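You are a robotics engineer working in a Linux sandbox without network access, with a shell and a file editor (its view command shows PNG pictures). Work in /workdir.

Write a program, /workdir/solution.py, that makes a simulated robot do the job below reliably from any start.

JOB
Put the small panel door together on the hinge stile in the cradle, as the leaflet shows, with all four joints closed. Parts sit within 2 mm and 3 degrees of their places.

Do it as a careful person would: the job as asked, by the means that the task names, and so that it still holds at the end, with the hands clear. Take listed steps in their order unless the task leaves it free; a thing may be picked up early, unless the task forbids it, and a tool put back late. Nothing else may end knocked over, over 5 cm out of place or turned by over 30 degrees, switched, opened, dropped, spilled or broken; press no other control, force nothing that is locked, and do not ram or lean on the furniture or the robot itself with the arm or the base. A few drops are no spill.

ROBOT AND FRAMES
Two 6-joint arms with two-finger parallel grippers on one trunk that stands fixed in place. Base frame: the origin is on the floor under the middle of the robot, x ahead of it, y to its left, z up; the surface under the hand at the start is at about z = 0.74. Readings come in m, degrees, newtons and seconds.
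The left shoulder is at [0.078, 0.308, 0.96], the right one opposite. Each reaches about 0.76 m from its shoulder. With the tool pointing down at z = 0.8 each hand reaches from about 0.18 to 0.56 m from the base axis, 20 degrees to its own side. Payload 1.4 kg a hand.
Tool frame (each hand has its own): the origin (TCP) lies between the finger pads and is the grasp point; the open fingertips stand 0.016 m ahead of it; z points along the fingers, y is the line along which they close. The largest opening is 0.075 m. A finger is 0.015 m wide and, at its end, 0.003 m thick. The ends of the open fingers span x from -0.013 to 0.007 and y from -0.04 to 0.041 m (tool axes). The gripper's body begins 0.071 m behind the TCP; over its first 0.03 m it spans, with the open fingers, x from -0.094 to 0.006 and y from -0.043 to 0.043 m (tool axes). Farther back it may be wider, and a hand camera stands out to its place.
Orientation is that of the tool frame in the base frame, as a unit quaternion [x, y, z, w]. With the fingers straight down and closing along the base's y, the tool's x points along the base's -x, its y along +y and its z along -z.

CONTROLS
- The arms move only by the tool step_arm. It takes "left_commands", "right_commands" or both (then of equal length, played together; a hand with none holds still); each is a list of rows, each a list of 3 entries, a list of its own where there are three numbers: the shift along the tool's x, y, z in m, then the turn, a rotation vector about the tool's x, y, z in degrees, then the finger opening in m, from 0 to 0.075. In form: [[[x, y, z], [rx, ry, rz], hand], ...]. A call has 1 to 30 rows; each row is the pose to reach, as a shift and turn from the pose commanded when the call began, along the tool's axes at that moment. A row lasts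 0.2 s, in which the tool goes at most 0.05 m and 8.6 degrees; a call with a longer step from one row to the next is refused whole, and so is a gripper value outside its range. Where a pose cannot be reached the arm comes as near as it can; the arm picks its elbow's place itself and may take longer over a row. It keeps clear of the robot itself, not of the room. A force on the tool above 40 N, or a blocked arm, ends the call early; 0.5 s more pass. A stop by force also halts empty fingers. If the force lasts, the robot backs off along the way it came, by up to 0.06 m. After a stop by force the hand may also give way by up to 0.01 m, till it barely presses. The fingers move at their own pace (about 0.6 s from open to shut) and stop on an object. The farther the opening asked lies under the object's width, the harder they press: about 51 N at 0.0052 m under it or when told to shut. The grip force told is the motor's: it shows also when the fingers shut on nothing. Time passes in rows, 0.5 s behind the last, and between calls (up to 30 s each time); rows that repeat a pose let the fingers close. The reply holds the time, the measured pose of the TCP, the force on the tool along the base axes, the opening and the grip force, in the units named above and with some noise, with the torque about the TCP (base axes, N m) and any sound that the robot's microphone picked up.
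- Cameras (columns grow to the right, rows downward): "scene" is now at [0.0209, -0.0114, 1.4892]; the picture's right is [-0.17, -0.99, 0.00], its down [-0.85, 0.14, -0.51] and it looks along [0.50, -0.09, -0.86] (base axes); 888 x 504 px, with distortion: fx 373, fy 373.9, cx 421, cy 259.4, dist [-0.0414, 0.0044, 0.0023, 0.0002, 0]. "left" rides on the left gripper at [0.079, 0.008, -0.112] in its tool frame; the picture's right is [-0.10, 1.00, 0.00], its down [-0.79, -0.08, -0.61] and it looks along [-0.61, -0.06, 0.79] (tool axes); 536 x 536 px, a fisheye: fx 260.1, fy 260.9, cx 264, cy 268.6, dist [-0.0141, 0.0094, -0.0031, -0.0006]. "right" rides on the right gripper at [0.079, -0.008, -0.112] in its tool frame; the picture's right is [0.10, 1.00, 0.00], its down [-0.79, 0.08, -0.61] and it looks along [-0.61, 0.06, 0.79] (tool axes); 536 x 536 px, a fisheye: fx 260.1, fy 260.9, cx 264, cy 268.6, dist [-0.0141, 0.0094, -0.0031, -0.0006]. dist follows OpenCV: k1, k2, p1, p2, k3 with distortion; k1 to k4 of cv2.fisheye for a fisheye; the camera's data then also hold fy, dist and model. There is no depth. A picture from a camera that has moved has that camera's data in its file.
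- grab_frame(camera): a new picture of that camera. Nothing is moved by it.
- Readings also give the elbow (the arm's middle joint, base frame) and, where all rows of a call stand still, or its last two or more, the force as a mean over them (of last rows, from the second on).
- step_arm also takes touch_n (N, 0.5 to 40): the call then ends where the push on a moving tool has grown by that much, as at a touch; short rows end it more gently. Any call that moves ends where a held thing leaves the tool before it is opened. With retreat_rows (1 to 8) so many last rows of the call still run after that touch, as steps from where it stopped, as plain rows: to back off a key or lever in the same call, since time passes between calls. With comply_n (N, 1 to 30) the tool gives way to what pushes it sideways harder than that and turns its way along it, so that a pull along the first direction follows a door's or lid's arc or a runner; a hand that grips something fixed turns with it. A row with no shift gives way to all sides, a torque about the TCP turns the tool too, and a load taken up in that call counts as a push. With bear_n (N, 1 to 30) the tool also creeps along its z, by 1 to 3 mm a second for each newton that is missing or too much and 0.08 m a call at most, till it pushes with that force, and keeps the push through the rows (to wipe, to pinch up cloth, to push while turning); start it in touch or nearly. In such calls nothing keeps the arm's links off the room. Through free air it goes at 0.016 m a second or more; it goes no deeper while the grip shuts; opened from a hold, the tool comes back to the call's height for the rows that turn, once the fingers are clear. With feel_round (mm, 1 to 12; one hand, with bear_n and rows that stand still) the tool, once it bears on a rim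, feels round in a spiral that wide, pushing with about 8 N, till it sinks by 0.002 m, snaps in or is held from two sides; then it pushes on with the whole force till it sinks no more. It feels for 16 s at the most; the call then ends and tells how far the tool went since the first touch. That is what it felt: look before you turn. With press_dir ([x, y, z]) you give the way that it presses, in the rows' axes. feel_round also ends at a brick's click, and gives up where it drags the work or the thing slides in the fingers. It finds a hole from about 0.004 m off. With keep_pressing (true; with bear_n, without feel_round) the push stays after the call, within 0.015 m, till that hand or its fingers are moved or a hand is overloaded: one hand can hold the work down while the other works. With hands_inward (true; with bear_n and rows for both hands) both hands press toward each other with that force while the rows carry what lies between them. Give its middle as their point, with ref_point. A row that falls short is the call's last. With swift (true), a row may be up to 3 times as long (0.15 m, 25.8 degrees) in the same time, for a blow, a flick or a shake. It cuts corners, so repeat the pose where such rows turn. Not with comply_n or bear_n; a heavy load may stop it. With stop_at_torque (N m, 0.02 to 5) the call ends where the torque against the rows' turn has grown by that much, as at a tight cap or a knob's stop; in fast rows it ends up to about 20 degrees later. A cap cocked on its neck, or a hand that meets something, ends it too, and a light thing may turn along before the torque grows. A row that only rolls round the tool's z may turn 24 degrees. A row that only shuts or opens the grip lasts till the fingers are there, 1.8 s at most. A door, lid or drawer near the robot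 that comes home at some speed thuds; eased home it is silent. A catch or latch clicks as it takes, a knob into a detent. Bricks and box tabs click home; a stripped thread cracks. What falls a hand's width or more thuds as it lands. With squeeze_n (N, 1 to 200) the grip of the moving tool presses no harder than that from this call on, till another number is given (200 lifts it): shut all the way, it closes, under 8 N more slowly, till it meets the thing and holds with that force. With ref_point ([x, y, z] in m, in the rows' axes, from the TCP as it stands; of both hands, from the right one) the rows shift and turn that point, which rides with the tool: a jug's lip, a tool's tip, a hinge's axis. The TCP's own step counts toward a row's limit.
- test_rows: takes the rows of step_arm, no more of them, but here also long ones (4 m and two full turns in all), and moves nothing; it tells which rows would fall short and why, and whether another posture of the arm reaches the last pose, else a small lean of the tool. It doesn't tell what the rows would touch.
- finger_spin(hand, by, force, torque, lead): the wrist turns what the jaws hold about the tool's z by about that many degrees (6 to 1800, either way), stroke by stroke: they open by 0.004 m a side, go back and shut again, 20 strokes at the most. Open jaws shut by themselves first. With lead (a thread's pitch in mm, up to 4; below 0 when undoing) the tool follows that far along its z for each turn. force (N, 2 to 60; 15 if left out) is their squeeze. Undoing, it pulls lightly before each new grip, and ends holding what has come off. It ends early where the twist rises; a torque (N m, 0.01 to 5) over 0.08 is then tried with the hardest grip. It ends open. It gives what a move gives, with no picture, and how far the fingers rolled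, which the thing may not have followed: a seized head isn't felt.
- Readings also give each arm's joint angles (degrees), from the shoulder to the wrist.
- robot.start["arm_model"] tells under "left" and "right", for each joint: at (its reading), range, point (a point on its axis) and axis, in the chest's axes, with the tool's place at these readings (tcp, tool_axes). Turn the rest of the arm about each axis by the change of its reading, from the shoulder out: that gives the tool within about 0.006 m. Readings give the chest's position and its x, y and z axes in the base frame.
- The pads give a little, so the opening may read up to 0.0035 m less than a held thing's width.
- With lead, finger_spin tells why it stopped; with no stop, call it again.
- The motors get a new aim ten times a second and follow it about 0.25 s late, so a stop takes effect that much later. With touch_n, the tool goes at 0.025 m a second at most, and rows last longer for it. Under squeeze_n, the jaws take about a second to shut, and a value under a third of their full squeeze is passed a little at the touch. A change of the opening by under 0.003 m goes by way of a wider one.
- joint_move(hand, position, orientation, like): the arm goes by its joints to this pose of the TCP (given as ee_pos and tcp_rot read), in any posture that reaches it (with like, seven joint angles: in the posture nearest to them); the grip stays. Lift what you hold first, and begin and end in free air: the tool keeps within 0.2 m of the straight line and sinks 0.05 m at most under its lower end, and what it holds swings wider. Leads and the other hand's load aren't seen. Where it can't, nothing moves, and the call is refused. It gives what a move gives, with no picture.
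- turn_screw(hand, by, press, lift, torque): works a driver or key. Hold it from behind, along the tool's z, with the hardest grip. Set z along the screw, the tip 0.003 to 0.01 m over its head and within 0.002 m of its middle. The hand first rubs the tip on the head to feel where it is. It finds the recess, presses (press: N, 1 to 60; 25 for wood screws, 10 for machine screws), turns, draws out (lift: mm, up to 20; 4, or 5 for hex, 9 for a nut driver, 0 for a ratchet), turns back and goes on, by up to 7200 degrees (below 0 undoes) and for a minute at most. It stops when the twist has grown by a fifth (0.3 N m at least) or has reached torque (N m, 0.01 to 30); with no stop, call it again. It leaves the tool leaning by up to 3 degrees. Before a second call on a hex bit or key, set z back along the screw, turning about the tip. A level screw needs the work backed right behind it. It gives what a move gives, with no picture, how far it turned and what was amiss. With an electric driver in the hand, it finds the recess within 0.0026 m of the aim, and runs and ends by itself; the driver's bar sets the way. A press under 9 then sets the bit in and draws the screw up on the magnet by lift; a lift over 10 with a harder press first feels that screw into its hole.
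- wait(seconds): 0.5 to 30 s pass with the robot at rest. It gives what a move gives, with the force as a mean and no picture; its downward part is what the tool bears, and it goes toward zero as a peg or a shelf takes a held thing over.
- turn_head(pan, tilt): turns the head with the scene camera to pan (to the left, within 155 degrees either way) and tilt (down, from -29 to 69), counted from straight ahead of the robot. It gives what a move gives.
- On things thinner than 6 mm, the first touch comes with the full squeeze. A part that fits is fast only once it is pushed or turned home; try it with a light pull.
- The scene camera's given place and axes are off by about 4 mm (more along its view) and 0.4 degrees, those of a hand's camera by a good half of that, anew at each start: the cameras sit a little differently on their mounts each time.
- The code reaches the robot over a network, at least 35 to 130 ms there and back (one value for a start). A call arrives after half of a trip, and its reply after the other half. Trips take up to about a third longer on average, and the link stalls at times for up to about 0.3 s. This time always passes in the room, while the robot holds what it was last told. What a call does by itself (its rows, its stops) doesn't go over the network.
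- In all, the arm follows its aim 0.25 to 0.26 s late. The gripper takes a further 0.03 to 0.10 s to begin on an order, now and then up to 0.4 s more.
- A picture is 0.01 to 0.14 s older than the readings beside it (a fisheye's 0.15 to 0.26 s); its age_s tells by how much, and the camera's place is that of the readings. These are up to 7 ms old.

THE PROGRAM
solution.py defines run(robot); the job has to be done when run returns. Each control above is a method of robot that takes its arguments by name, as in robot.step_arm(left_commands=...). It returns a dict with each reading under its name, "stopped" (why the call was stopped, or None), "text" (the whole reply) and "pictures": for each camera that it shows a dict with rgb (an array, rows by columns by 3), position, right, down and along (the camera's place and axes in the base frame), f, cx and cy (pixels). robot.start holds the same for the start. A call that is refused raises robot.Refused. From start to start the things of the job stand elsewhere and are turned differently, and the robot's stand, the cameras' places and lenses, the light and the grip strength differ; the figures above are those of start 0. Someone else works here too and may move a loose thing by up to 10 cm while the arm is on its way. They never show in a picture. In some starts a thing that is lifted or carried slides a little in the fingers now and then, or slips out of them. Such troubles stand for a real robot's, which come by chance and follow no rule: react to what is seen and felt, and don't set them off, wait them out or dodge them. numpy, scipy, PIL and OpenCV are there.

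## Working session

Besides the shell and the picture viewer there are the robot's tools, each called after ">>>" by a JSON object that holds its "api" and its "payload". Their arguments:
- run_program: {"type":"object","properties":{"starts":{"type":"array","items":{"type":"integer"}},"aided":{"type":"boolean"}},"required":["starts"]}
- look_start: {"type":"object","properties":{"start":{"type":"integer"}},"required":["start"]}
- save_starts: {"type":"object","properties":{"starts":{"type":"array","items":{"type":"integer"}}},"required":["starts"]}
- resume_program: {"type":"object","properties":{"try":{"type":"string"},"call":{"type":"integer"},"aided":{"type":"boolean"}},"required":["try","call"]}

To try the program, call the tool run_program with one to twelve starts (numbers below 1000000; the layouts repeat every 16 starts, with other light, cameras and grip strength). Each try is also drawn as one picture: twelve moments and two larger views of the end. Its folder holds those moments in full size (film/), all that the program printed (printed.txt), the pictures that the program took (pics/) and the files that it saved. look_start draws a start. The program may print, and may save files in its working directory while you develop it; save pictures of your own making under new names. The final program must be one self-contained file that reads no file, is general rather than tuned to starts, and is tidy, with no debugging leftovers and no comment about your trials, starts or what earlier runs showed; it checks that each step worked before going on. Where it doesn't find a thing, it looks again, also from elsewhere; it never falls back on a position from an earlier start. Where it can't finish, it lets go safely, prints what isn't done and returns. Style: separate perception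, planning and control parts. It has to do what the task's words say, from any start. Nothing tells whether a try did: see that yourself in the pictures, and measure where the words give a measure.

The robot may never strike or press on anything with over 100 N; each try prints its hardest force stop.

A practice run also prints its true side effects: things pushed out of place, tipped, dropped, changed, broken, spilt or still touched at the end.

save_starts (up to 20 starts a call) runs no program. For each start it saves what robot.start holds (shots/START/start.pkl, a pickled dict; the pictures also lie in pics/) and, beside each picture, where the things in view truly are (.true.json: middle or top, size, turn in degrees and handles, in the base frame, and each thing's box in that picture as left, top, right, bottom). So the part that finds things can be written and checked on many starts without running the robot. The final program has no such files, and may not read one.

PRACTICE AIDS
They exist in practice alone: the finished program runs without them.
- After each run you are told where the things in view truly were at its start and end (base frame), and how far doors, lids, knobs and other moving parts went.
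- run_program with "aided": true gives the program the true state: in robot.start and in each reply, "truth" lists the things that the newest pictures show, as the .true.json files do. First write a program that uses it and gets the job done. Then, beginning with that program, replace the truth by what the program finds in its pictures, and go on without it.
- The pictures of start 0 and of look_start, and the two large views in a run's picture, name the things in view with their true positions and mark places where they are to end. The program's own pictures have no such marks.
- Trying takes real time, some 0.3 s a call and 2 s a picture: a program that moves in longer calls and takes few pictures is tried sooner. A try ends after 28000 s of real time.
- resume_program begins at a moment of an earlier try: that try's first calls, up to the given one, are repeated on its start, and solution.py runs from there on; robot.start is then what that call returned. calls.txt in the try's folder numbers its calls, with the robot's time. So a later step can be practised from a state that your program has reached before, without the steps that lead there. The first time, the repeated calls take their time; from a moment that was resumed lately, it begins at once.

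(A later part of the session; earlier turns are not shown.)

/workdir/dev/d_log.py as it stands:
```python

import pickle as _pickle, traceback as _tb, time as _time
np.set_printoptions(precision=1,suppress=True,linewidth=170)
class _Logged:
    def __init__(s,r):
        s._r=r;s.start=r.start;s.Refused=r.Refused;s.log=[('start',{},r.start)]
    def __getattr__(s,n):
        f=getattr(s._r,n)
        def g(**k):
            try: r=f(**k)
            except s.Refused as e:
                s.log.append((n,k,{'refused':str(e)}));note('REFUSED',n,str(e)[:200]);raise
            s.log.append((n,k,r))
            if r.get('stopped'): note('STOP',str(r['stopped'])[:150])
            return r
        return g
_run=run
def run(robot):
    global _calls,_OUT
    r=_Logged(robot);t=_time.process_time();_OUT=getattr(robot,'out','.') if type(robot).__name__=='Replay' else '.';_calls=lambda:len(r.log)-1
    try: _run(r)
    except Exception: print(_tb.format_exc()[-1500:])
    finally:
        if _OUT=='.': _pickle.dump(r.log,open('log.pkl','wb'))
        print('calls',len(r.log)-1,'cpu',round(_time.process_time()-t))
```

```bash
cd /workdir/dev; wc -l p[0-9]*_*.py d_*.py; cat build.sh; ls /workdir/runs | tail -8; cat /workdir/runs/014_start34/notes.txt | cut -c1-220
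```

```text
   114 p1_geo.py
   179 p2_parts.py
   122 p3_robot.py
   292 p4_vision.py
    71 p5_calib.py
   164 p6_survey.py
   148 p6z_sight.py
   141 p7_plan.py
   340 p7z_steps.py
   118 p8_control.py
   210 p8z_hands.py
   131 p9_job.py
    25 d_log.py
    88 d_show.py
  2143 total
#!/bin/bash
# build.sh            -> final solution
# build.sh dev [x.py] -> dev solution: parts + extra files + logging wrapper
cd /workdir/dev
if [ $# -eq 0 ]; then cat $(LC_ALL=C ls p[0-9]*_*.py) | grep -v '#D$' | python -c "import sys;print(sys.stdin.read().rstrip())" > ../solution.py
else shift; cat $(LC_ALL=C ls p[0-9]*_*.py) d_show.py "$@" d_log.py > ../solution.py; fi
python -m py_compile ../solution.py && wc -l ../solution.py; rm -rf ../__pycache__
008_start45
009_start34
010_start34
011_start34
012_start34
013_start39
014_start29
014_start34
[6] stock 
[6] discover cradle ([0.72, 0.68, 260.0, 1.48], array([494.8, -56.8, 796.6]), array([ 0.1,  0. , 10. ]))
[6] discover leaflet ([0.78, 0.44, 131.0, 1.29], array([743. ,  -5.3, 782.5]), array([-0.2, -5.3,  8.5]))
[6] discover panel rest ([0.58, 0.66, 148.0, 1.31], array([ 499.6, -347. ,  754.7]), array([-0., -0., 10.]))
[6] discover rail rest ([1.02, 0.82, 74.0, 1.92], array([483.8, 232.1, 754.8]), array([ 0.,  0., 10.]))
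[6] discover rail 1 ([1.0, 0.67, 61.0, 1.75], array([377.9, 144.9, 749.4]), array([ 0., 10., -0.]))
[6] discover rail 2 ([1.01, 0.69, 65.0, 1.78], array([380.9, -29.8, 749.4]), array([ 0., 10., -0.]))
[9] look ['r'] ['[-6.  -0.1  3.6 -0.6  1.6  1. ]'] ce:0.65/311 pt:0.46/108 pl:0.71/67 se:0.56/68 rt:0.77/67 r1:0.76/64 r2:0.61/74
[12] look ['r'] ['[ 0.2 -2.1 -1.5 -0.1 -0.1  0. ]'] ce:0.60/315 pt:0.43/77 pl:0.59/77 se:0.76/4 rt:0.69/49 r1:0.66/55 r2:0.60/72
[15] look ['r'] ['[-0.4  1.3 -2.3 -0.5  0.3  0.4]'] ce:0.67/278 pt:0.52/47 pl:0.51/72 se:0.70/16 rt:0.78/93 r1:0.68/69 r2:0.70/126
[19] look ['l'] ['[-12.8  -2.3  -0.7  -0.3  -1.9  -0.1]'] ce:0.66/339 pt:0.45/51 pl:0.65/78 se:0.79/35 rt:0.79/52 r1:0.69/36 r2:0.68/76
[22] look ['l'] ['[-1.8  1.8  0.8 -0.1 -0.5  0.3]'] ce:0.60/321 pt:0.61/29 pl:0.47/64 se:0.72/15 rt:0.78/51 r1:0.67/55 r2:0.44/119
[25] look ['l'] ['[-0.2 -0.6  0.3  0.1  0.6 -0.1]'] ce:0.64/285 pt:0.58/56 pl:0.46/81 se:0.72/39 rt:0.75/58 r1:0.67/38 r2:0.71/136
[27] stock panel rest:0.98 panel:1.00 stile:1.00 rail rest:1.00 rail 1:1.00 rail 2:1.00
[30] look ['l'] ['[ 2.2  1.3  0.2 -0.4 -0.9  0.1]'] ce:0.36/152 pt:0.60/7 pl:0.27/32 se:0.62/6 rt:0.76/83 r1:0.57/209 r2:0.41/83
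[34] look ['l'] ['[-2.5 -0.7 -0.3 -0.2 -0.2  0.2]'] ce:0.39/114 rt:0.63/92 r1:0.59/164
[34] marks 1.0 [[0, 0, 4, 58], [0, 0, 5, 56], [0, 0, 3, 100], [0, 0, -2, 26], [0, 0, 0, 0], [0, 0, -1, 44], [50, 100, 0, 0], [0, 0, 1, 100]]
[37] look ['l'] ['[ 0.1 -0.3 -1.3 -0.2 -0.5  0. ]'] ce:0.60/327 pt:0.61/35 pl:0.35/42 se:0.49/20 r2:0.37/210
[41] look ['r'] ['[-1.8  1.2 -2.5  0.1 -0.3  0.4]'] ce:0.39/368 pt:0.56/54 pl:0.36/91 se:0.32/13 rt:0.44/41 r1:0.51/43 r2:0.53/146
[41] marks -1.0 [[0, 0, 7, 22], [0, 0, 6, 15], [0, 0, 15, 64], [0, 0, 0, 0], [0, 0, 0, 0], [0, 0, 16, 73], [4, 100, 0, 0], [0, 0, 162, 100]]
[41] PLAN rail 1 -0.5 take l w45/73 at[ 0 11 31] tilt0; fit l x0.1 z[ 0 10  0] short 0
[47] look ['l'] ['[-0.4 -0.2  0.9  0.   0.1 -0.1]'] ce:0.38/85 pt:0.61/32 pl:0.43/66 se:0.72/22 rt:0.77/161 r1:0.69/144 r2:0.45/82
[47]   confirms rail 1 0.69 144 1.0
[49] look ['l'] ['[-0.3 -0.1  0.6  0.   0.1  0. ]'] ce:0.36/77 pt:0.63/31 pl:0.35/57 se:0.73/19 rt:0.77/164 r1:0.69/184 r2:0.54/81
[49]   confirms rail 1 0.69 184 1.0
[52] look ['l'] ['[-0.3  0.5  0.4 -0.1  0.   0.1]'] ce:0.40/71 pt:0.66/24 pl:0.31/71 se:0.62/16 rt:0.77/164 r1:0.68/214 r2:0.57/80
[52]   confirms rail 1 0.68 214 1.0
[52] before close [ 0.3  0.4  0.2 -0.1  0.   0.1]
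[53] width 0.0442
[55]   confirms rail 1 0.68 186 1.0
[55] look ['l'] ['[ 0.  -0.1  0.6  0.   0.2 -0. ]'] ce:0.43/58 pt:0.61/32 pl:0.38/64 se:0.71/23 rt:0.76/187 r2:0.53/83 r1:0.68/186
[55] in hand [-1.   0.8 -1.5 -0.1  0.1 -0.4] est-true [ 0.4 -1.7  1.9] tilt 90
[57]   settle [ 0.1 -6.7  3.7 -7.5 -2.8 -1.6] 6.8mm 0.96 bias [-0.1 -0.6 -1.   0.3 -0.2  0.7]
[58]   settle [-0.4 -2.  -7.6  9.2  3.   4. ] 4.9mm 0.55 bias [-0.  -6.   2.  -5.7 -1.6 -0.1]
[60] watcher [229.7 -76.4 150.2] own [-0.1 -1.   0. ]
[62]   confirms rail 1 0.59 272 1.0
[62] look ['l', 'r'] ['[ 1.3  1.7 -1.9  0.4 -0.1 -0.2]', '[ 1.2 -1.8 -4.   0.4  0.1 -0.1]'] ce:0.65/341 pt:0.68/81 pl:0.57/202 se:0.69/77 rt:0.74/28 r2:0.47/37 r1:0.59/272
[62]     feet [-2.9  0.4 33.7 -2.9  0.4 33.7] tilt [ 0.  -0.9 -0.7] F [-0.3 -0.5 -0.4] est-true [-0.1  1.5  0.6] tilt 1
[66]   confirms rail 1 0.59 273 1.0
[66] look ['l', 'r'] ['[ 0.6  0.9 -0.6  0.1 -0.   0. ]', '[ 0.8 -0.5 -1.2  0.1  0.  -0. ]'] ce:0.63/341 pt:0.68/95 pl:0.56/207 se:0.71/73 rt:0.73/28 r2:0.49/34 r1:0.59/273
[66]     feet [ 2.7  1.3 31.5  2.7  1.3 31.5] tilt [-0.3  0.7 -0.1] F [-0.7 -0.6 -1.3] est-true [0.2 2.  1.5] tilt 1
[70]   confirms rail 1 0.55 267 1.0
[70] look ['l', 'r'] ['[ 0.5  0.8 -1.2  0.2 -0.1 -0. ]', '[ 0.8 -0.5 -1.2  0.1  0.  -0. ]'] ce:0.57/338 pt:0.68/102 pl:0.56/205 se:0.70/74 rt:0.73/28 r2:0.50/35 r1:0.55/267
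[70]     feet [-0.9 -1.3 25.3 -0.9 -1.3 25.3] tilt [ 0.2 -0.5 -0.2] F [-0.1 -0.7 -0.3] est-true [0.4 2.  1.2] tilt 1
[74]   confirms rail 1 0.59 274 1.0
[74] look ['l', 'r'] ['[ 0.4  0.9 -0.6  0.1 -0.  -0. ]', '[ 0.8 -0.5 -1.2  0.1  0.  -0. ]'] ce:0.55/352 pt:0.68/98 pl:0.57/206 se:0.70/74 rt:0.73/28 r2:0.50/33 r1:0.59/274
[74]     feet [-1.2  0.1 28.5 -1.2  0.1 28.5] tilt [ 0.1 -0.2  0.4] F [-0.3  0.8 -0.2] est-true [-0.4  1.4  1.5] tilt 0
[78]   confirms rail 1 0.59 275 1.0
[78] look ['l', 'r'] ['[ 0.9  1.1 -0.9  0.2 -0.   0.1]', '[ 0.8 -0.4 -1.2  0.1  0.  -0. ]'] ce:0.61/344 pt:0.69/96 pl:0.57/207 se:0.70/75 rt:0.73/28 r2:0.50/34 r1:0.59/275
[78]     feet [-0.1  1.3 30.5 -0.1  1.3 30.5] tilt [-0.4  0.1  0.2] F [ 0.6 -0.4  0. ] est-true [0.3 1.9 1.5] tilt 1
[78] CHECKPOINT hover_r1
[78]   station [17. 17.]
[81]   confirms rail 1 0.57 245 1.0
[81] look ['l', 'r'] ['[ 1.1  1.2 -0.7  0.1 -0.1  0.1]', '[ 1.  -0.5 -1.4  0.2  0.   0. ]'] ce:0.55/323 pt:0.68/102 pl:0.55/208 se:0.70/75 rt:0.68/19 r2:0.55/33 r1:0.57/245
[81]     feet [ 1.   1.4 20.9  1.   1.4 20.9] tilt [-0.4  0.5 -0.2] F [0.6 0.2 0.1] est-true [-0.1  2.   0.9] tilt 1
[82]   jiggled 0 [-3.1 -0.7 14.9 -3.1 -0.7 14.9]
[85]   confirms rail 1 0.56 237 1.0
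[85] look ['l', 'r'] ['[ 0.7  1.4 -0.9  0.1 -0.1 -0. ]', '[ 1.  -0.3 -1.4  0.2  0.1  0. ]'] ce:0.50/338 pt:0.68/104 pl:0.55/208 se:0.70/75 rt:0.61/14 r2:0.55/33 r1:0.56/237
[85]     feet [ 0.   0.5 17.7  0.   0.5 17.7] tilt [ 0.1  0.  -0. ] F [-0.7 -1.7 -0.8] est-true [0.5 1.7 0.7] tilt 0
[85]   station [9. 9.]
[88]   confirms rail 1 0.56 229 1.0
[88] look ['l', 'r'] ['[ 0.5  0.7 -0.6  0.1 -0.1 -0. ]', '[ 1.2 -0.4 -1.3  0.1  0.1  0. ]'] ce:0.46/392 pt:0.66/107 pl:0.54/209 se:0.69/75 rt:0.54/9 r2:0.57/35 r1:0.56/229
[88]     feet [ 0.8 -0.1 11.1  0.8 -0.1 11.1] tilt [-0.   0.1 -0.2] F [ 0.3  0.5 -0.1] est-true [0.2 1.9 1.1] tilt 1
[88]   station [0. 0.]
[91]   confirms rail 1 0.54 201 0.99
[91] look ['l', 'r'] ['[ 1.1  0.6  0.1  0.1  0.2 -0.1]', '[ 2.5 -0.4 -1.   0.1  0.3  0.1]'] ce:0.35/393 pt:0.66/109 pl:0.52/206 se:0.69/74 r2:0.56/35 r1:0.54/201
[91]     feet [0.5 1.2 2.2 0.5 1.2 2.2] tilt [ 0.3  0.1 -0.5] F [-0.9  0.2 -0.8] est-true [0.9 2.7 1.2] tilt 1
[92]   jiggled 0 [ 1.4 -0.   1.2  1.4 -0.   1.2]
[95]   confirms rail 1 0.53 199 1.0
[95] look ['l', 'r'] ['[ 1.3  0.4 -0.2  0.2  0.2  0. ]', '[ 2.7 -0.7 -1.2  0.1  0.3  0.1]'] ce:0.35/394 pt:0.67/109 pl:0.52/206 se:0.70/74 r2:0.57/35 r1:0.53/199
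[95]     feet [0.9 1.  1.9 0.9 1.  1.9] tilt [0.1 0.1 0.2] F [-0.1  1.2  0.1] est-true [0.3 3.2 0.9] tilt 1
[96]   jiggled 1 [0.2 0.1 0.6 0.2 0.1 0.6]
[99]   confirms rail 1 0.54 201 1.0
[99] look ['l', 'r'] ['[ 1.5  0.4 -0.3  0.2  0.2  0.1]', '[ 2.9 -0.7 -1.3  0.1  0.3  0.1]'] ce:0.36/402 pt:0.68/108 pl:0.52/206 se:0.69/75 r2:0.57/35 r1:0.54/201
[99]     feet [0.8 1.  2.1 0.8 1.  2.1] tilt [-0.1  0.3  0.1] F [-0.3  0.5  0. ] est-true [-0.   2.9  1.1] tilt 1
[100]   jiggled 2 [0.8 1.4 0.5 0.8 1.4 0.5]
[103]   confirms rail 1 0.54 201 0.99
[103] look ['l', 'r'] ['[ 1.7  1.  -0.3  0.2  0.2  0.1]', '[ 3.1 -0.5 -1.3  0.1  0.3  0.1]'] ce:0.35/400 pt:0.67/108 pl:0.52/206 se:0.69/75 r2:0.58/36 r1:0.54/201
[103]     feet [1.2 0.8 2.4 1.2 0.8 2.4] tilt [-0.2  0.3  0. ] F [-0.6 -0.6 -0.6] est-true [1.3 2.6 1.4] tilt 1
[104]   jiggled 3 [-0.   0.8  0.4 -0.   0.8  0.4]
[107]   confirms rail 1 0.54 205 1.0
[107] look ['l', 'r'] ['[ 1.9  0.7 -0.4  0.2  0.2  0.1]', '[ 3.1 -0.4 -1.2  0.   0.3  0.1]'] ce:0.36/396 pt:0.67/109 pl:0.52/206 se:0.69/75 r2:0.56/35 r1:0.54/205
[107]     feet [1.4 1.2 2.5 1.4 1.2 2.5] tilt [-0.   0.3  0.2] F [-0.5  0.3 -0.5] est-true [1.5 3.3 0.4] tilt 1
[108]   jiggled 4 [1.1 0.4 0.3 1.1 0.4 0.3]
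[111]   confirms rail 1 0.53 204 1.0
[111] look ['l', 'r'] ['[2.2 0.8 0.1 0.2 0.2 0.2]', '[ 3.1 -0.6 -1.2  0.   0.3  0.2]'] ce:0.36/397 pt:0.67/108 pl:0.52/206 se:0.69/75 r2:0.58/35 r1:0.53/204
[111]     feet [1.2 1.6 2.5 1.2 1.6 2.5] tilt [-0.1  0.5  0. ] F [ 0.2  0.  -0.7] est-true [0.  3.4 1.5] tilt 1
[112]   jiggled 5 [0.5 1.  0.7 0.5 1.  0.7]
[115]   confirms rail 1 0.53 202 0.99
[115] look ['l', 'r'] ['[2.5 1.2 0.  0.2 0.2 0.2]', '[ 3.2 -0.5 -1.2  0.1  0.3  0.2]'] ce:0.35/404 pt:0.66/109 pl:0.52/206 se:0.69/75 r2:0.58/35 r1:0.53/202
[115]     feet [0.9 1.1 2.3 0.9 1.1 2.3] tilt [0.  0.5 0.1] F [-0.1 -0.2 -0.5] est-true [0.8 3.2 1.3] tilt 1
[116]   jiggled 6 [0.4 1.1 0.9 0.4 1.1 0.9]
```

```bash
cd /workdir/dev; cat p1_geo.py p2_parts.py p3_robot.py
```

```text
"""Assembles the panel door: both rails into the hinge stile, the panel between them, the plain stile on top."""
import collections
import copy
import itertools

import cv2
import numpy as np
from scipy import ndimage
from scipy.spatial.transform import Rotation


class Trouble(Exception):
    """A step could not be planned or did not work."""


# ======================================================================================================
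# Geometry
# ======================================================================================================

EX, EY, UP = np.eye(3)
MM = 0.001
DEG = np.pi / 180


def unit(v):
    v = np.asarray(v, float)
    return v / np.linalg.norm(v)


def directions(vectors):
    return vectors / np.linalg.norm(vectors, axis=-1, keepdims=True)


def pose(R=None, p=(0, 0, 0)):
    T = np.eye(4)
    if R is not None:
        T[:3, :3] = R
    T[:3, 3] = p
    return T


def inv(T):
    return pose(T[:3, :3].T, -T[:3, :3].T @ T[:3, 3])


def rot(vector):
    return cv2.Rodrigues(np.asarray(vector, float))[0]


def rotvec(T):
    R = T[:3, :3]
    v = np.array([R[2, 1] - R[1, 2], R[0, 2] - R[2, 0], R[1, 0] - R[0, 1]]) / 2
    s, c = np.linalg.norm(v), (np.trace(R) - 1) / 2
    if c < -0.99:
        return Rotation.from_matrix(R).as_rotvec()
    return v * np.arctan2(s, c) / s if s > 1e-12 else v


def apply(T, points):
    return np.asarray(points, float) @ T[:3, :3].T + T[:3, 3]


def place(T, points):
    """Points of a frame for each of a stack of poses."""
    return (T[:, :3].reshape(-1, 4) @ np.vstack([points.T, np.ones(len(points))])).reshape(-1, 3, len(points)).swapaxes(1, 2)


def shifted(T, d):
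    return pose(T[:3, :3], T[:3, 3] + d)


def turned(T, vector, about):
    R = rot(vector)
    return pose(R @ T[:3, :3], about + R @ (T[:3, 3] - about))


def nudged(T, d):
    """T shifted by d[:3] and turned about its own origin by d[3:], both along the base axes."""
    return pose(rot(d[3:]) @ T[:3, :3], T[:3, 3] + d[:3])


def difference(A, B):
    """The nudge that takes B to A."""
    return np.concatenate([A[:3, 3] - B[:3, 3], rotvec(A[:3, :3] @ B[:3, :3].T)])


def apart(A, B):
    d = difference(A, B)
    return np.linalg.norm(d[:3]), np.linalg.norm(d[3:])


def blend(A, B, s):
    return nudged(A, s * difference(B, A))


def frame(p, z, y):
    z = unit(z)
    y = unit(np.asarray(y, float) - z * np.dot(y, z))
    return pose(np.column_stack([np.cross(y, z), y, z]), p)


def skew(v):
    return np.array([[0, -v[2], v[1]], [v[2], 0, -v[0]], [-v[1], v[0], 0]])


def spread(shift, turn, axes=None):
    """Covariance of a nudge from standard deviations in mm and degrees."""
    cov = np.diag(np.concatenate([np.ones(3) * shift * MM, np.ones(3) * turn * DEG]) ** 2)
    if axes is None:
        return cov
    Q = np.kron(np.eye(2), axes[:3, :3])
    return Q @ cov @ Q.T


# ======================================================================================================
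# The parts and their shapes
# ======================================================================================================

TABLE_Z = 0.74
WOOD, RED, WHITE = range(3)


def box(x, y, z):
    """Two corners from three ranges in mm; a single number stands for a range symmetric about zero."""
    return np.array([(-r, r) if np.isscalar(r) else r for r in (x, y, z)], float).T * MM


class Shape:
    """Blocks with slots cut out of them, kept as solid boxes and as sample points on edges and faces."""

    def __init__(self, blocks, slots=(), materials=None):
        self.blocks = np.array(blocks)
        self.slots = np.array(slots).reshape(-1, 2, 3)
        self.materials = np.array(materials or [WOOD] * len(blocks))
        self.bounds = np.array([self.blocks[:, 0].min(0), self.blocks[:, 1].max(0)])
        self.corners = np.array([list(itertools.product(*block.T)) for block in self.blocks])
        grid = [np.unique(np.concatenate([self.blocks, self.slots])[:, :, k].round(7)) for k in range(3)]
        middles = np.stack(np.meshgrid(*[(g[1:] + g[:-1]) / 2 for g in grid], indexing='ij'), -1)
        solid = self._within(self.blocks, middles).any(-1) & ~self._within(self.slots, middles).any(-1)
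        self.boxes = self._merge(grid, solid.copy())
        self.lines = list(self._lines(grid, np.pad(solid, 1)))
        self._sample_edges()
        self._sample_faces()

    @staticmethod
    def _within(boxes, points):
        return ((points[..., None, :] > boxes[:, 0]) & (points[..., None, :] < boxes[:, 1])).all(-1)

    @staticmethod
    def _merge(grid, solid):
        boxes = []
        while solid.any():
            lo = np.argwhere(solid)[0]
            hi = lo + 1
            for k in range(3):
                while hi[k] < solid.shape[k]:
                    more = hi + np.eye(3, dtype=int)[k]
                    if not solid[tuple(map(slice, lo, more))].all():
                        break
                    hi = more
            solid[tuple(map(slice, lo, hi))] = False
            boxes.append([[grid[k][c[k]] for k in range(3)] for c in (lo, hi)])
        return np.array(boxes)

    @staticmethod
    def _lines(grid, solid):
        """Yields each edge as its two ends, the normals of its two faces and whether it is convex."""
        axis = np.eye(3)
        for k in range(3):
            a, b = (k + 1) % 3, (k + 2) % 3
            cells = np.transpose(solid, (a, b, k))
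            for i, j in itertools.product(range(len(grid[a])), range(len(grid[b]))):
                base, start = axis[a] * grid[a][i] + axis[b] * grid[b][j], 0
                for around, run in itertools.groupby(map(tuple, cells[i:i + 2, j:j + 2, 1:-1].reshape(4, -1).T)):
                    end = start + len(list(run))
                    if sum(around) in (1, 3):
                        convex = sum(around) == 1
                        odd, s = around.index(convex), 1 if convex else -1
                        yield (base + axis[k] * grid[k][start], base + axis[k] * grid[k][end],
                               s * axis[a] * (1 - 2 * (odd // 2)), s * axis[b] * (1 - 2 * (odd % 2)), convex)
                    start = end

    def _material_at(self, point):
        return self.materials[self._within(self.blocks, point).argmax()]

    def _sample_edges(self):
        rows, e = [], 0.2 * MM
        for number, (p, q, n1, n2, convex) in enumerate(self.lines):
            middle, length = (p + q) / 2, np.linalg.norm(q - p)
            if convex:
                slotted = [self._within(self.slots, middle + e * (a - b)).any()
                           and self._within(self.blocks, middle + e * (a - b)).any() for a, b in ((n1, n2), (n2, n1))]
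                if all(slotted):
                    continue
                dark = n1 * slotted[0] + n2 * slotted[1]
                material = self._material_at(middle - e * (n1 + n2))
            else:
                first, second = self._material_at(middle + e * (n1 - n2)), self._material_at(middle + e * (n2 - n1))
                if first == second:
                    continue
                dark, material = np.zeros(3), min(first, second)
                if first != material:
                    n1, n2 = n2, n1
            count = max(1, int((length - 2 * MM) / (1.5 * MM)))
            for i in range(count):
                s = 0.5 + (i - (count - 1) / 2) * 1.5 * MM / length
                rows.append([*(p + s * (q - p)), *unit(q - p), *n1, *n2, *dark, convex, material, number, i - count // 2])
        rows = np.array(rows)
        self.points, self.along, self.n1, self.n2, self.dark = (rows[:, 3 * i:3 * i + 3] for i in range(5))
        self.convex = rows[:, 15] > 0
        self.material, self.line, self.order = rows[:, 16:].astype(int).T

    def _sample_faces(self):
        rows = []
        for (lo, hi), material in zip(self.blocks, self.materials):
            ticks = [np.linspace(a, b, 2 * max(1, round((b - a) / (9 * MM))) + 1)[1::2] for a, b in zip(lo, hi)]
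            for k, side in itertools.product(range(3), (0, 1)):
                normal = np.eye(3)[k] * (2 * side - 1)
                face = ticks[:k] + [[(lo, hi)[side][k]]] + ticks[k + 1:]
                rows += [[*p, *normal, material] for p in itertools.product(*face)]
        rows = np.array(rows)
        outside = ~self._within(self.blocks, rows[:, :3] + 0.1 * MM * rows[:, 3:6]).any(-1)
        rows = rows[outside & ~self._within(self.slots, rows[:, :3] - 0.1 * MM * rows[:, 3:6]).any(-1)]
        rows = np.random.default_rng(0).permutation(rows)[:300]
        self.skin, self.skin_normal, self.skin_material = rows[:, :3], rows[:, 3:6], rows[:, 6].astype(int)


CRADLE = Shape([box(165, 40, (-57, -23)), box(140, 9.5, (-23, 0))], [box(132.3, 3.4, (-8, 1))], [RED, WOOD])
RAIL = Shape([box(22.5, 9.5, 55), box(14.5, 3.1, 76.8)], [box((14.5, 23), 3.4, 56)])
PANEL = Shape([box(102, 3, 62)], materials=[WHITE])
STILE = Shape([box(140, 9.5, 22.5)], [box(132.3, 3.4, (-23, -14.5))])
RAIL_REST = Shape([box(45, 75, 15)], [box(16.5, (36, 44), (-8, 16)), box(16.5, (-44, -36), (-8, 16))])
PANEL_REST = Shape([box(60, 75, 15)], [box(61, (36, 44), (-7, 16)), box(61, (-50.5, -29.5), (3, 16))])
FULL_REST = Shape([box(60, 75, 15), box(102, (37, 43), (-7, 117)), box(140, (-49.5, -30.5), (3, 48))], materials=[WOOD, WHITE, WOOD])
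SLOTS = {PANEL: np.array([0, 40, 55]) * MM, STILE: np.array([0, -40, 25.5]) * MM}
LEAFLET = Shape([box(213, 1, (-50, 255))], materials=[WHITE])
LEAFLET_STAND = Shape([box(213, (-1, 70), (-50, 255))], materials=[WHITE])
THINGS = {'cradle': CRADLE, 'leaflet': LEAFLET, 'panel rest': PANEL_REST, 'rail rest': RAIL_REST,
          'panel': PANEL, 'stile': STILE, 'rail 1': RAIL, 'rail 2': RAIL}


def stance(shape, roll=0, pitch=0, lift=0):
    """The pose of a shape on the bench, turned about its own z by roll and then about the base's x by pitch."""
    R = rot(EX * pitch * DEG) @ rot(UP * roll * DEG)
    return pose(R, UP * (TABLE_Z + lift * MM - (shape.corners @ R[2]).min()))


LEANS = (58, 68, 78)
STANCES = {CRADLE: [stance(CRADLE)], RAIL_REST: [stance(RAIL_REST)], PANEL_REST: [stance(PANEL_REST)],
           FULL_REST: [stance(FULL_REST)], LEAFLET: [stance(LEAFLET, pitch=-31)],
           RAIL: [stance(RAIL, 0, 90), stance(RAIL, 90, 90), stance(RAIL), stance(RAIL, 0, 90, 19), stance(RAIL, 0, 90, 32),
                  stance(RAIL, 90, 72)] + [stance(RAIL, 0, pitch) for pitch in LEANS],
           PANEL: [stance(PANEL, lift=8), stance(PANEL, 0, 90)] + [stance(PANEL, 0, pitch) for pitch in LEANS],
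           STILE: [stance(STILE, lift=18), stance(STILE), stance(STILE, 0, 90), stance(STILE, 0, 90, 20)]}


class Body:
    """A thing with its estimated pose and the covariance of that."""

    def __init__(self, name, shape, T, cov=None):
        self.name, self.shape, self.T = name, shape, T
        self.cov = spread(3, 2) if cov is None else cov
        self.marks, self.grooved, self.doubtful = [], False, False

    def at(self, T):
        return Body(self.name, self.shape, T, self.cov)

    @property
    def corners(self):
        return apply(self.T, self.shape.corners.reshape(-1, 3))

    def _local(self, points):
        back = inv(self.T).astype(np.float32)
        return back[:3, :3] @ np.reshape(points, (-1, 3)).astype(np.float32, copy=False).T + back[:3, 3:]

    def distance(self, points):
        """Signed distance of each point from the outline, with the slots taken as filled."""
        local, nearest = self._local(points), np.inf
        for lo, hi in self.shape.blocks[..., None].astype(np.float32):
            d = np.maximum(lo - local, local - hi)
            nearest = np.minimum(nearest, np.sqrt((np.maximum(d, 0) ** 2).sum(0)) + np.minimum(d.max(0), 0))
        return nearest.reshape(points.shape[:-1])

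    def hides(self, eye, points):
        """Which of the points lie behind solid wood as seen from the eye."""
        eye = self._local(eye)
        ray = self._local(points) - eye
        ray = np.where(np.abs(ray) < 1e-9, 1e-9, ray)
        a, b = (self.shape.boxes[..., None].swapaxes(0, 1).astype(np.float32) - eye) / ray
        enter, leave = np.minimum(a, b).max(1), np.maximum(a, b).min(1)
        return ((enter < leave) & (enter < 1) & (leave > 0)).any(0)


# ======================================================================================================
# The robot's build: kinematics and outline
# ======================================================================================================

SIDES = {'left': 1.0, 'right': -1.0}
Q_LOW = np.array([-148, -88, 2, -88, 2, -118]) * DEG
Q_HIGH = np.array([173, 118, 175, 88, 178, 118]) * DEG
STIFFNESS = np.array([80, 80, 80, 10, 10, 10.0])
UPPER_ARM, FOREARM, FOREARM_SET = 0.264, np.hypot(0.245, 0.06), np.arctan2(0.06, 0.245)
WRIST = np.array([-0.044, 0, -0.1663])
CAMERA_BALLS = np.array([(x, 0, -122, 13) for x in (0, 25, 50)] + [(84, y, -120, 24) for y in (-6, 6)]) * MM
OPEN = 0.075


def forward(side, q):
    """The tool's pose for joint angles or a stack of them."""
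    s, q = SIDES[side], np.asarray(q)
    c, n, zero = np.cos(q[..., 0:1]), -s * np.sin(q[..., 0:1]), 0 * q[..., 0:1]
    out, across = np.concatenate([c, n, zero], -1), np.concatenate([-n, c, zero], -1)

    def toward(angle):
        return out * np.sin(angle) + UP * np.cos(angle)

    pitch, swing, roll = q[..., 1:4].sum(-1, keepdims=True), s * (q[..., 4:5] - np.pi / 2), -s * q[..., 5:6]
    z = toward(pitch) * np.cos(swing) + across * np.sin(swing)
    under = toward(pitch + np.pi / 2)
    x = under * np.cos(roll) + np.cross(z, under) * np.sin(roll)
    wrist = ([.06, .3 * s, .96] + .02 * out + UPPER_ARM * toward(q[..., 1:2])
             + FOREARM * toward(q[..., 1:2] + q[..., 2:3] - FOREARM_SET) + .074 * toward(pitch))
    T = np.zeros(q.shape[:-1] + (4, 4))
    T[..., :3, :] = np.stack([x, np.cross(z, x), z, wrist - WRIST[0] * x - WRIST[2] * z], -1)
    T[..., 3, 3] = 1
    return T


def jacobian(side, q, point=None):
    """Nudge of a point riding with the tool, the TCP by default, per radian of each joint."""
    T, *moved = forward(side, q + np.vstack([np.zeros(6), 1e-6 * np.eye(6)]))
    rider = np.eye(4) if point is None else inv(T) @ pose(None, point)
    return np.array([difference(M @ rider, T @ rider) for M in moved]).T / 1e-6


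def joints(side, T):
    """Joint angles for a tool pose or a stack of them; NaN where the arm is too short."""
    s = SIDES[side]
    x, z = T[..., :3, 0], T[..., :3, 2]
    w = T[..., :3, 3] + T[..., :3, :3] @ WRIST - [.06, .3 * s, .96]
    heading = np.arctan2(w[..., 1], w[..., 0])
    c, n = np.cos(heading), np.sin(heading)
    pitch = np.arctan2(-z[..., 2], z[..., 0] * c + z[..., 1] * n)
    swing = np.arcsin(np.clip(z[..., 1] * c - z[..., 0] * n, -1, 1))
    top = np.stack([c * np.sin(pitch), n * np.sin(pitch), np.cos(pitch)], -1)
    roll = np.arctan2(-(np.cross(top, x) * z).sum(-1), -(top * x).sum(-1))
    out = np.hypot(w[..., 0], w[..., 1]) - .02 - .074 * np.cos(pitch)
    high = w[..., 2] + .074 * np.sin(pitch)
    d = np.hypot(out, high)
    d = np.where((d < UPPER_ARM + FOREARM - 1e-6) & (d > 0.05), d, np.nan)
    shoulder = np.arctan2(out, high) - np.arccos((UPPER_ARM ** 2 + d * d - FOREARM ** 2) / (2 * UPPER_ARM * d))
    elbow = np.pi - np.arccos((UPPER_ARM ** 2 + FOREARM ** 2 - d * d) / (2 * UPPER_ARM * FOREARM)) + FOREARM_SET
    return np.stack([-s * heading, shoulder, elbow, pitch - shoulder - elbow + np.pi / 2, np.pi / 2 + s * swing, -s * roll], -1)


def slack(q):
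    """Degrees that the joints have left to their limits, the stretched elbow included."""
    room = np.minimum(q - Q_LOW, Q_HIGH - q)
    room[..., 2] = np.minimum(room[..., 2], 0.5 * (q[..., 2] - FOREARM_SET) - 6 * DEG)
    return np.nan_to_num(room.min(-1) / DEG, nan=-99.0)


def camera_mount(side):
    s = SIDES[side]
    return frame([0.079, 0.0083 * s, -0.1125], [-0.6077, -0.0588 * s, 0.792], [-0.7884, -0.0749 * s, -0.6105])


def hand_outline(width):
    """Convex pieces of the fingers and the gripper's body, as corner points in the tool frame."""
    def section(s, z, back, thick):
        return [(x, s * (width / 2 / MM + y), z) for x in (-back, 7) for y in (0, thick)]

    pieces = []
    for s in (1, -1):
        pieces += [section(s, 16, 8, 3) + section(s, -25, 42, 11), section(s, -25, 42, 11) + section(s, -62, 70, 24) + section(s, -70, 75, 24)]
    pieces.append(list(itertools.product((-94, 6), (-43, 43), (-63, -95))))
    pieces.append(list(itertools.product((-74, -14), (-30, 30), (-95, -170))))
    return [np.array(piece) * MM for piece in pieces]


def wire(corners, count=5):
    """Points along all chords of a convex piece, so that its outline stays right in a fisheye."""
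    return np.vstack([np.linspace(a, b, count) for a, b in itertools.combinations(corners, 2)])


def hand_balls(width):
    """Centres and radii of balls that fill out a hand, in the tool frame; the camera's are for either side."""
    balls = []
    for s in (1, -1):
        for z, back, thick in ((14.5, 8, 3), (4, 17, 5), (-8, 28, 7), (-25, 42, 11), (-42, 55, 16), (-60, 70, 24)):
            r = thick / 2
            balls += [(x, s * (width / 2 / MM + r), z, r) for x in np.linspace(r - back, 7 - r, 2 if z > 0 else 3)]
    balls += [(x, y, -77, 15) for x in (-80, -56, -32, -8) for y in (-31, 0, 31)]
    balls += [(-44, 0, z, 33) for z in (-112, -140, -166)]
    balls = np.vstack([np.array(balls) * MM, CAMERA_BALLS])
    return balls[:, :3], balls[:, 3]


def arm_balls(side, q):
    """Centres and radii of balls along the links, for a stack of joint angles."""
    s = SIDES[side]
    out = np.stack([np.cos(q[:, 0]), -s * np.sin(q[:, 0]), 0 * q[:, 0]], -1)

    def toward(angle):
        return out * np.sin(angle)[:, None] + UP * np.cos(angle)[:, None]

    shoulder = [.06, .3 * s, .96] + .02 * out
    elbow = shoulder + UPPER_ARM * toward(q[:, 1])
    wrist = elbow + FOREARM * toward(q[:, 1] + q[:, 2] - FOREARM_SET)
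    pitch = q[:, 1:4].sum(1)
    swivel = wrist + .074 * toward(pitch) + .05 * toward(pitch - np.pi / 2)
    centres = [(shoulder + elbow) / 2, elbow] + [elbow + k * (wrist - elbow) for k in (.25, .5, .75, 1)] + [(wrist + swivel) / 2, swivel]
    return np.stack(centres, 1), np.array([.05, .06, .05, .045, .04, .042, .042, .04])
```

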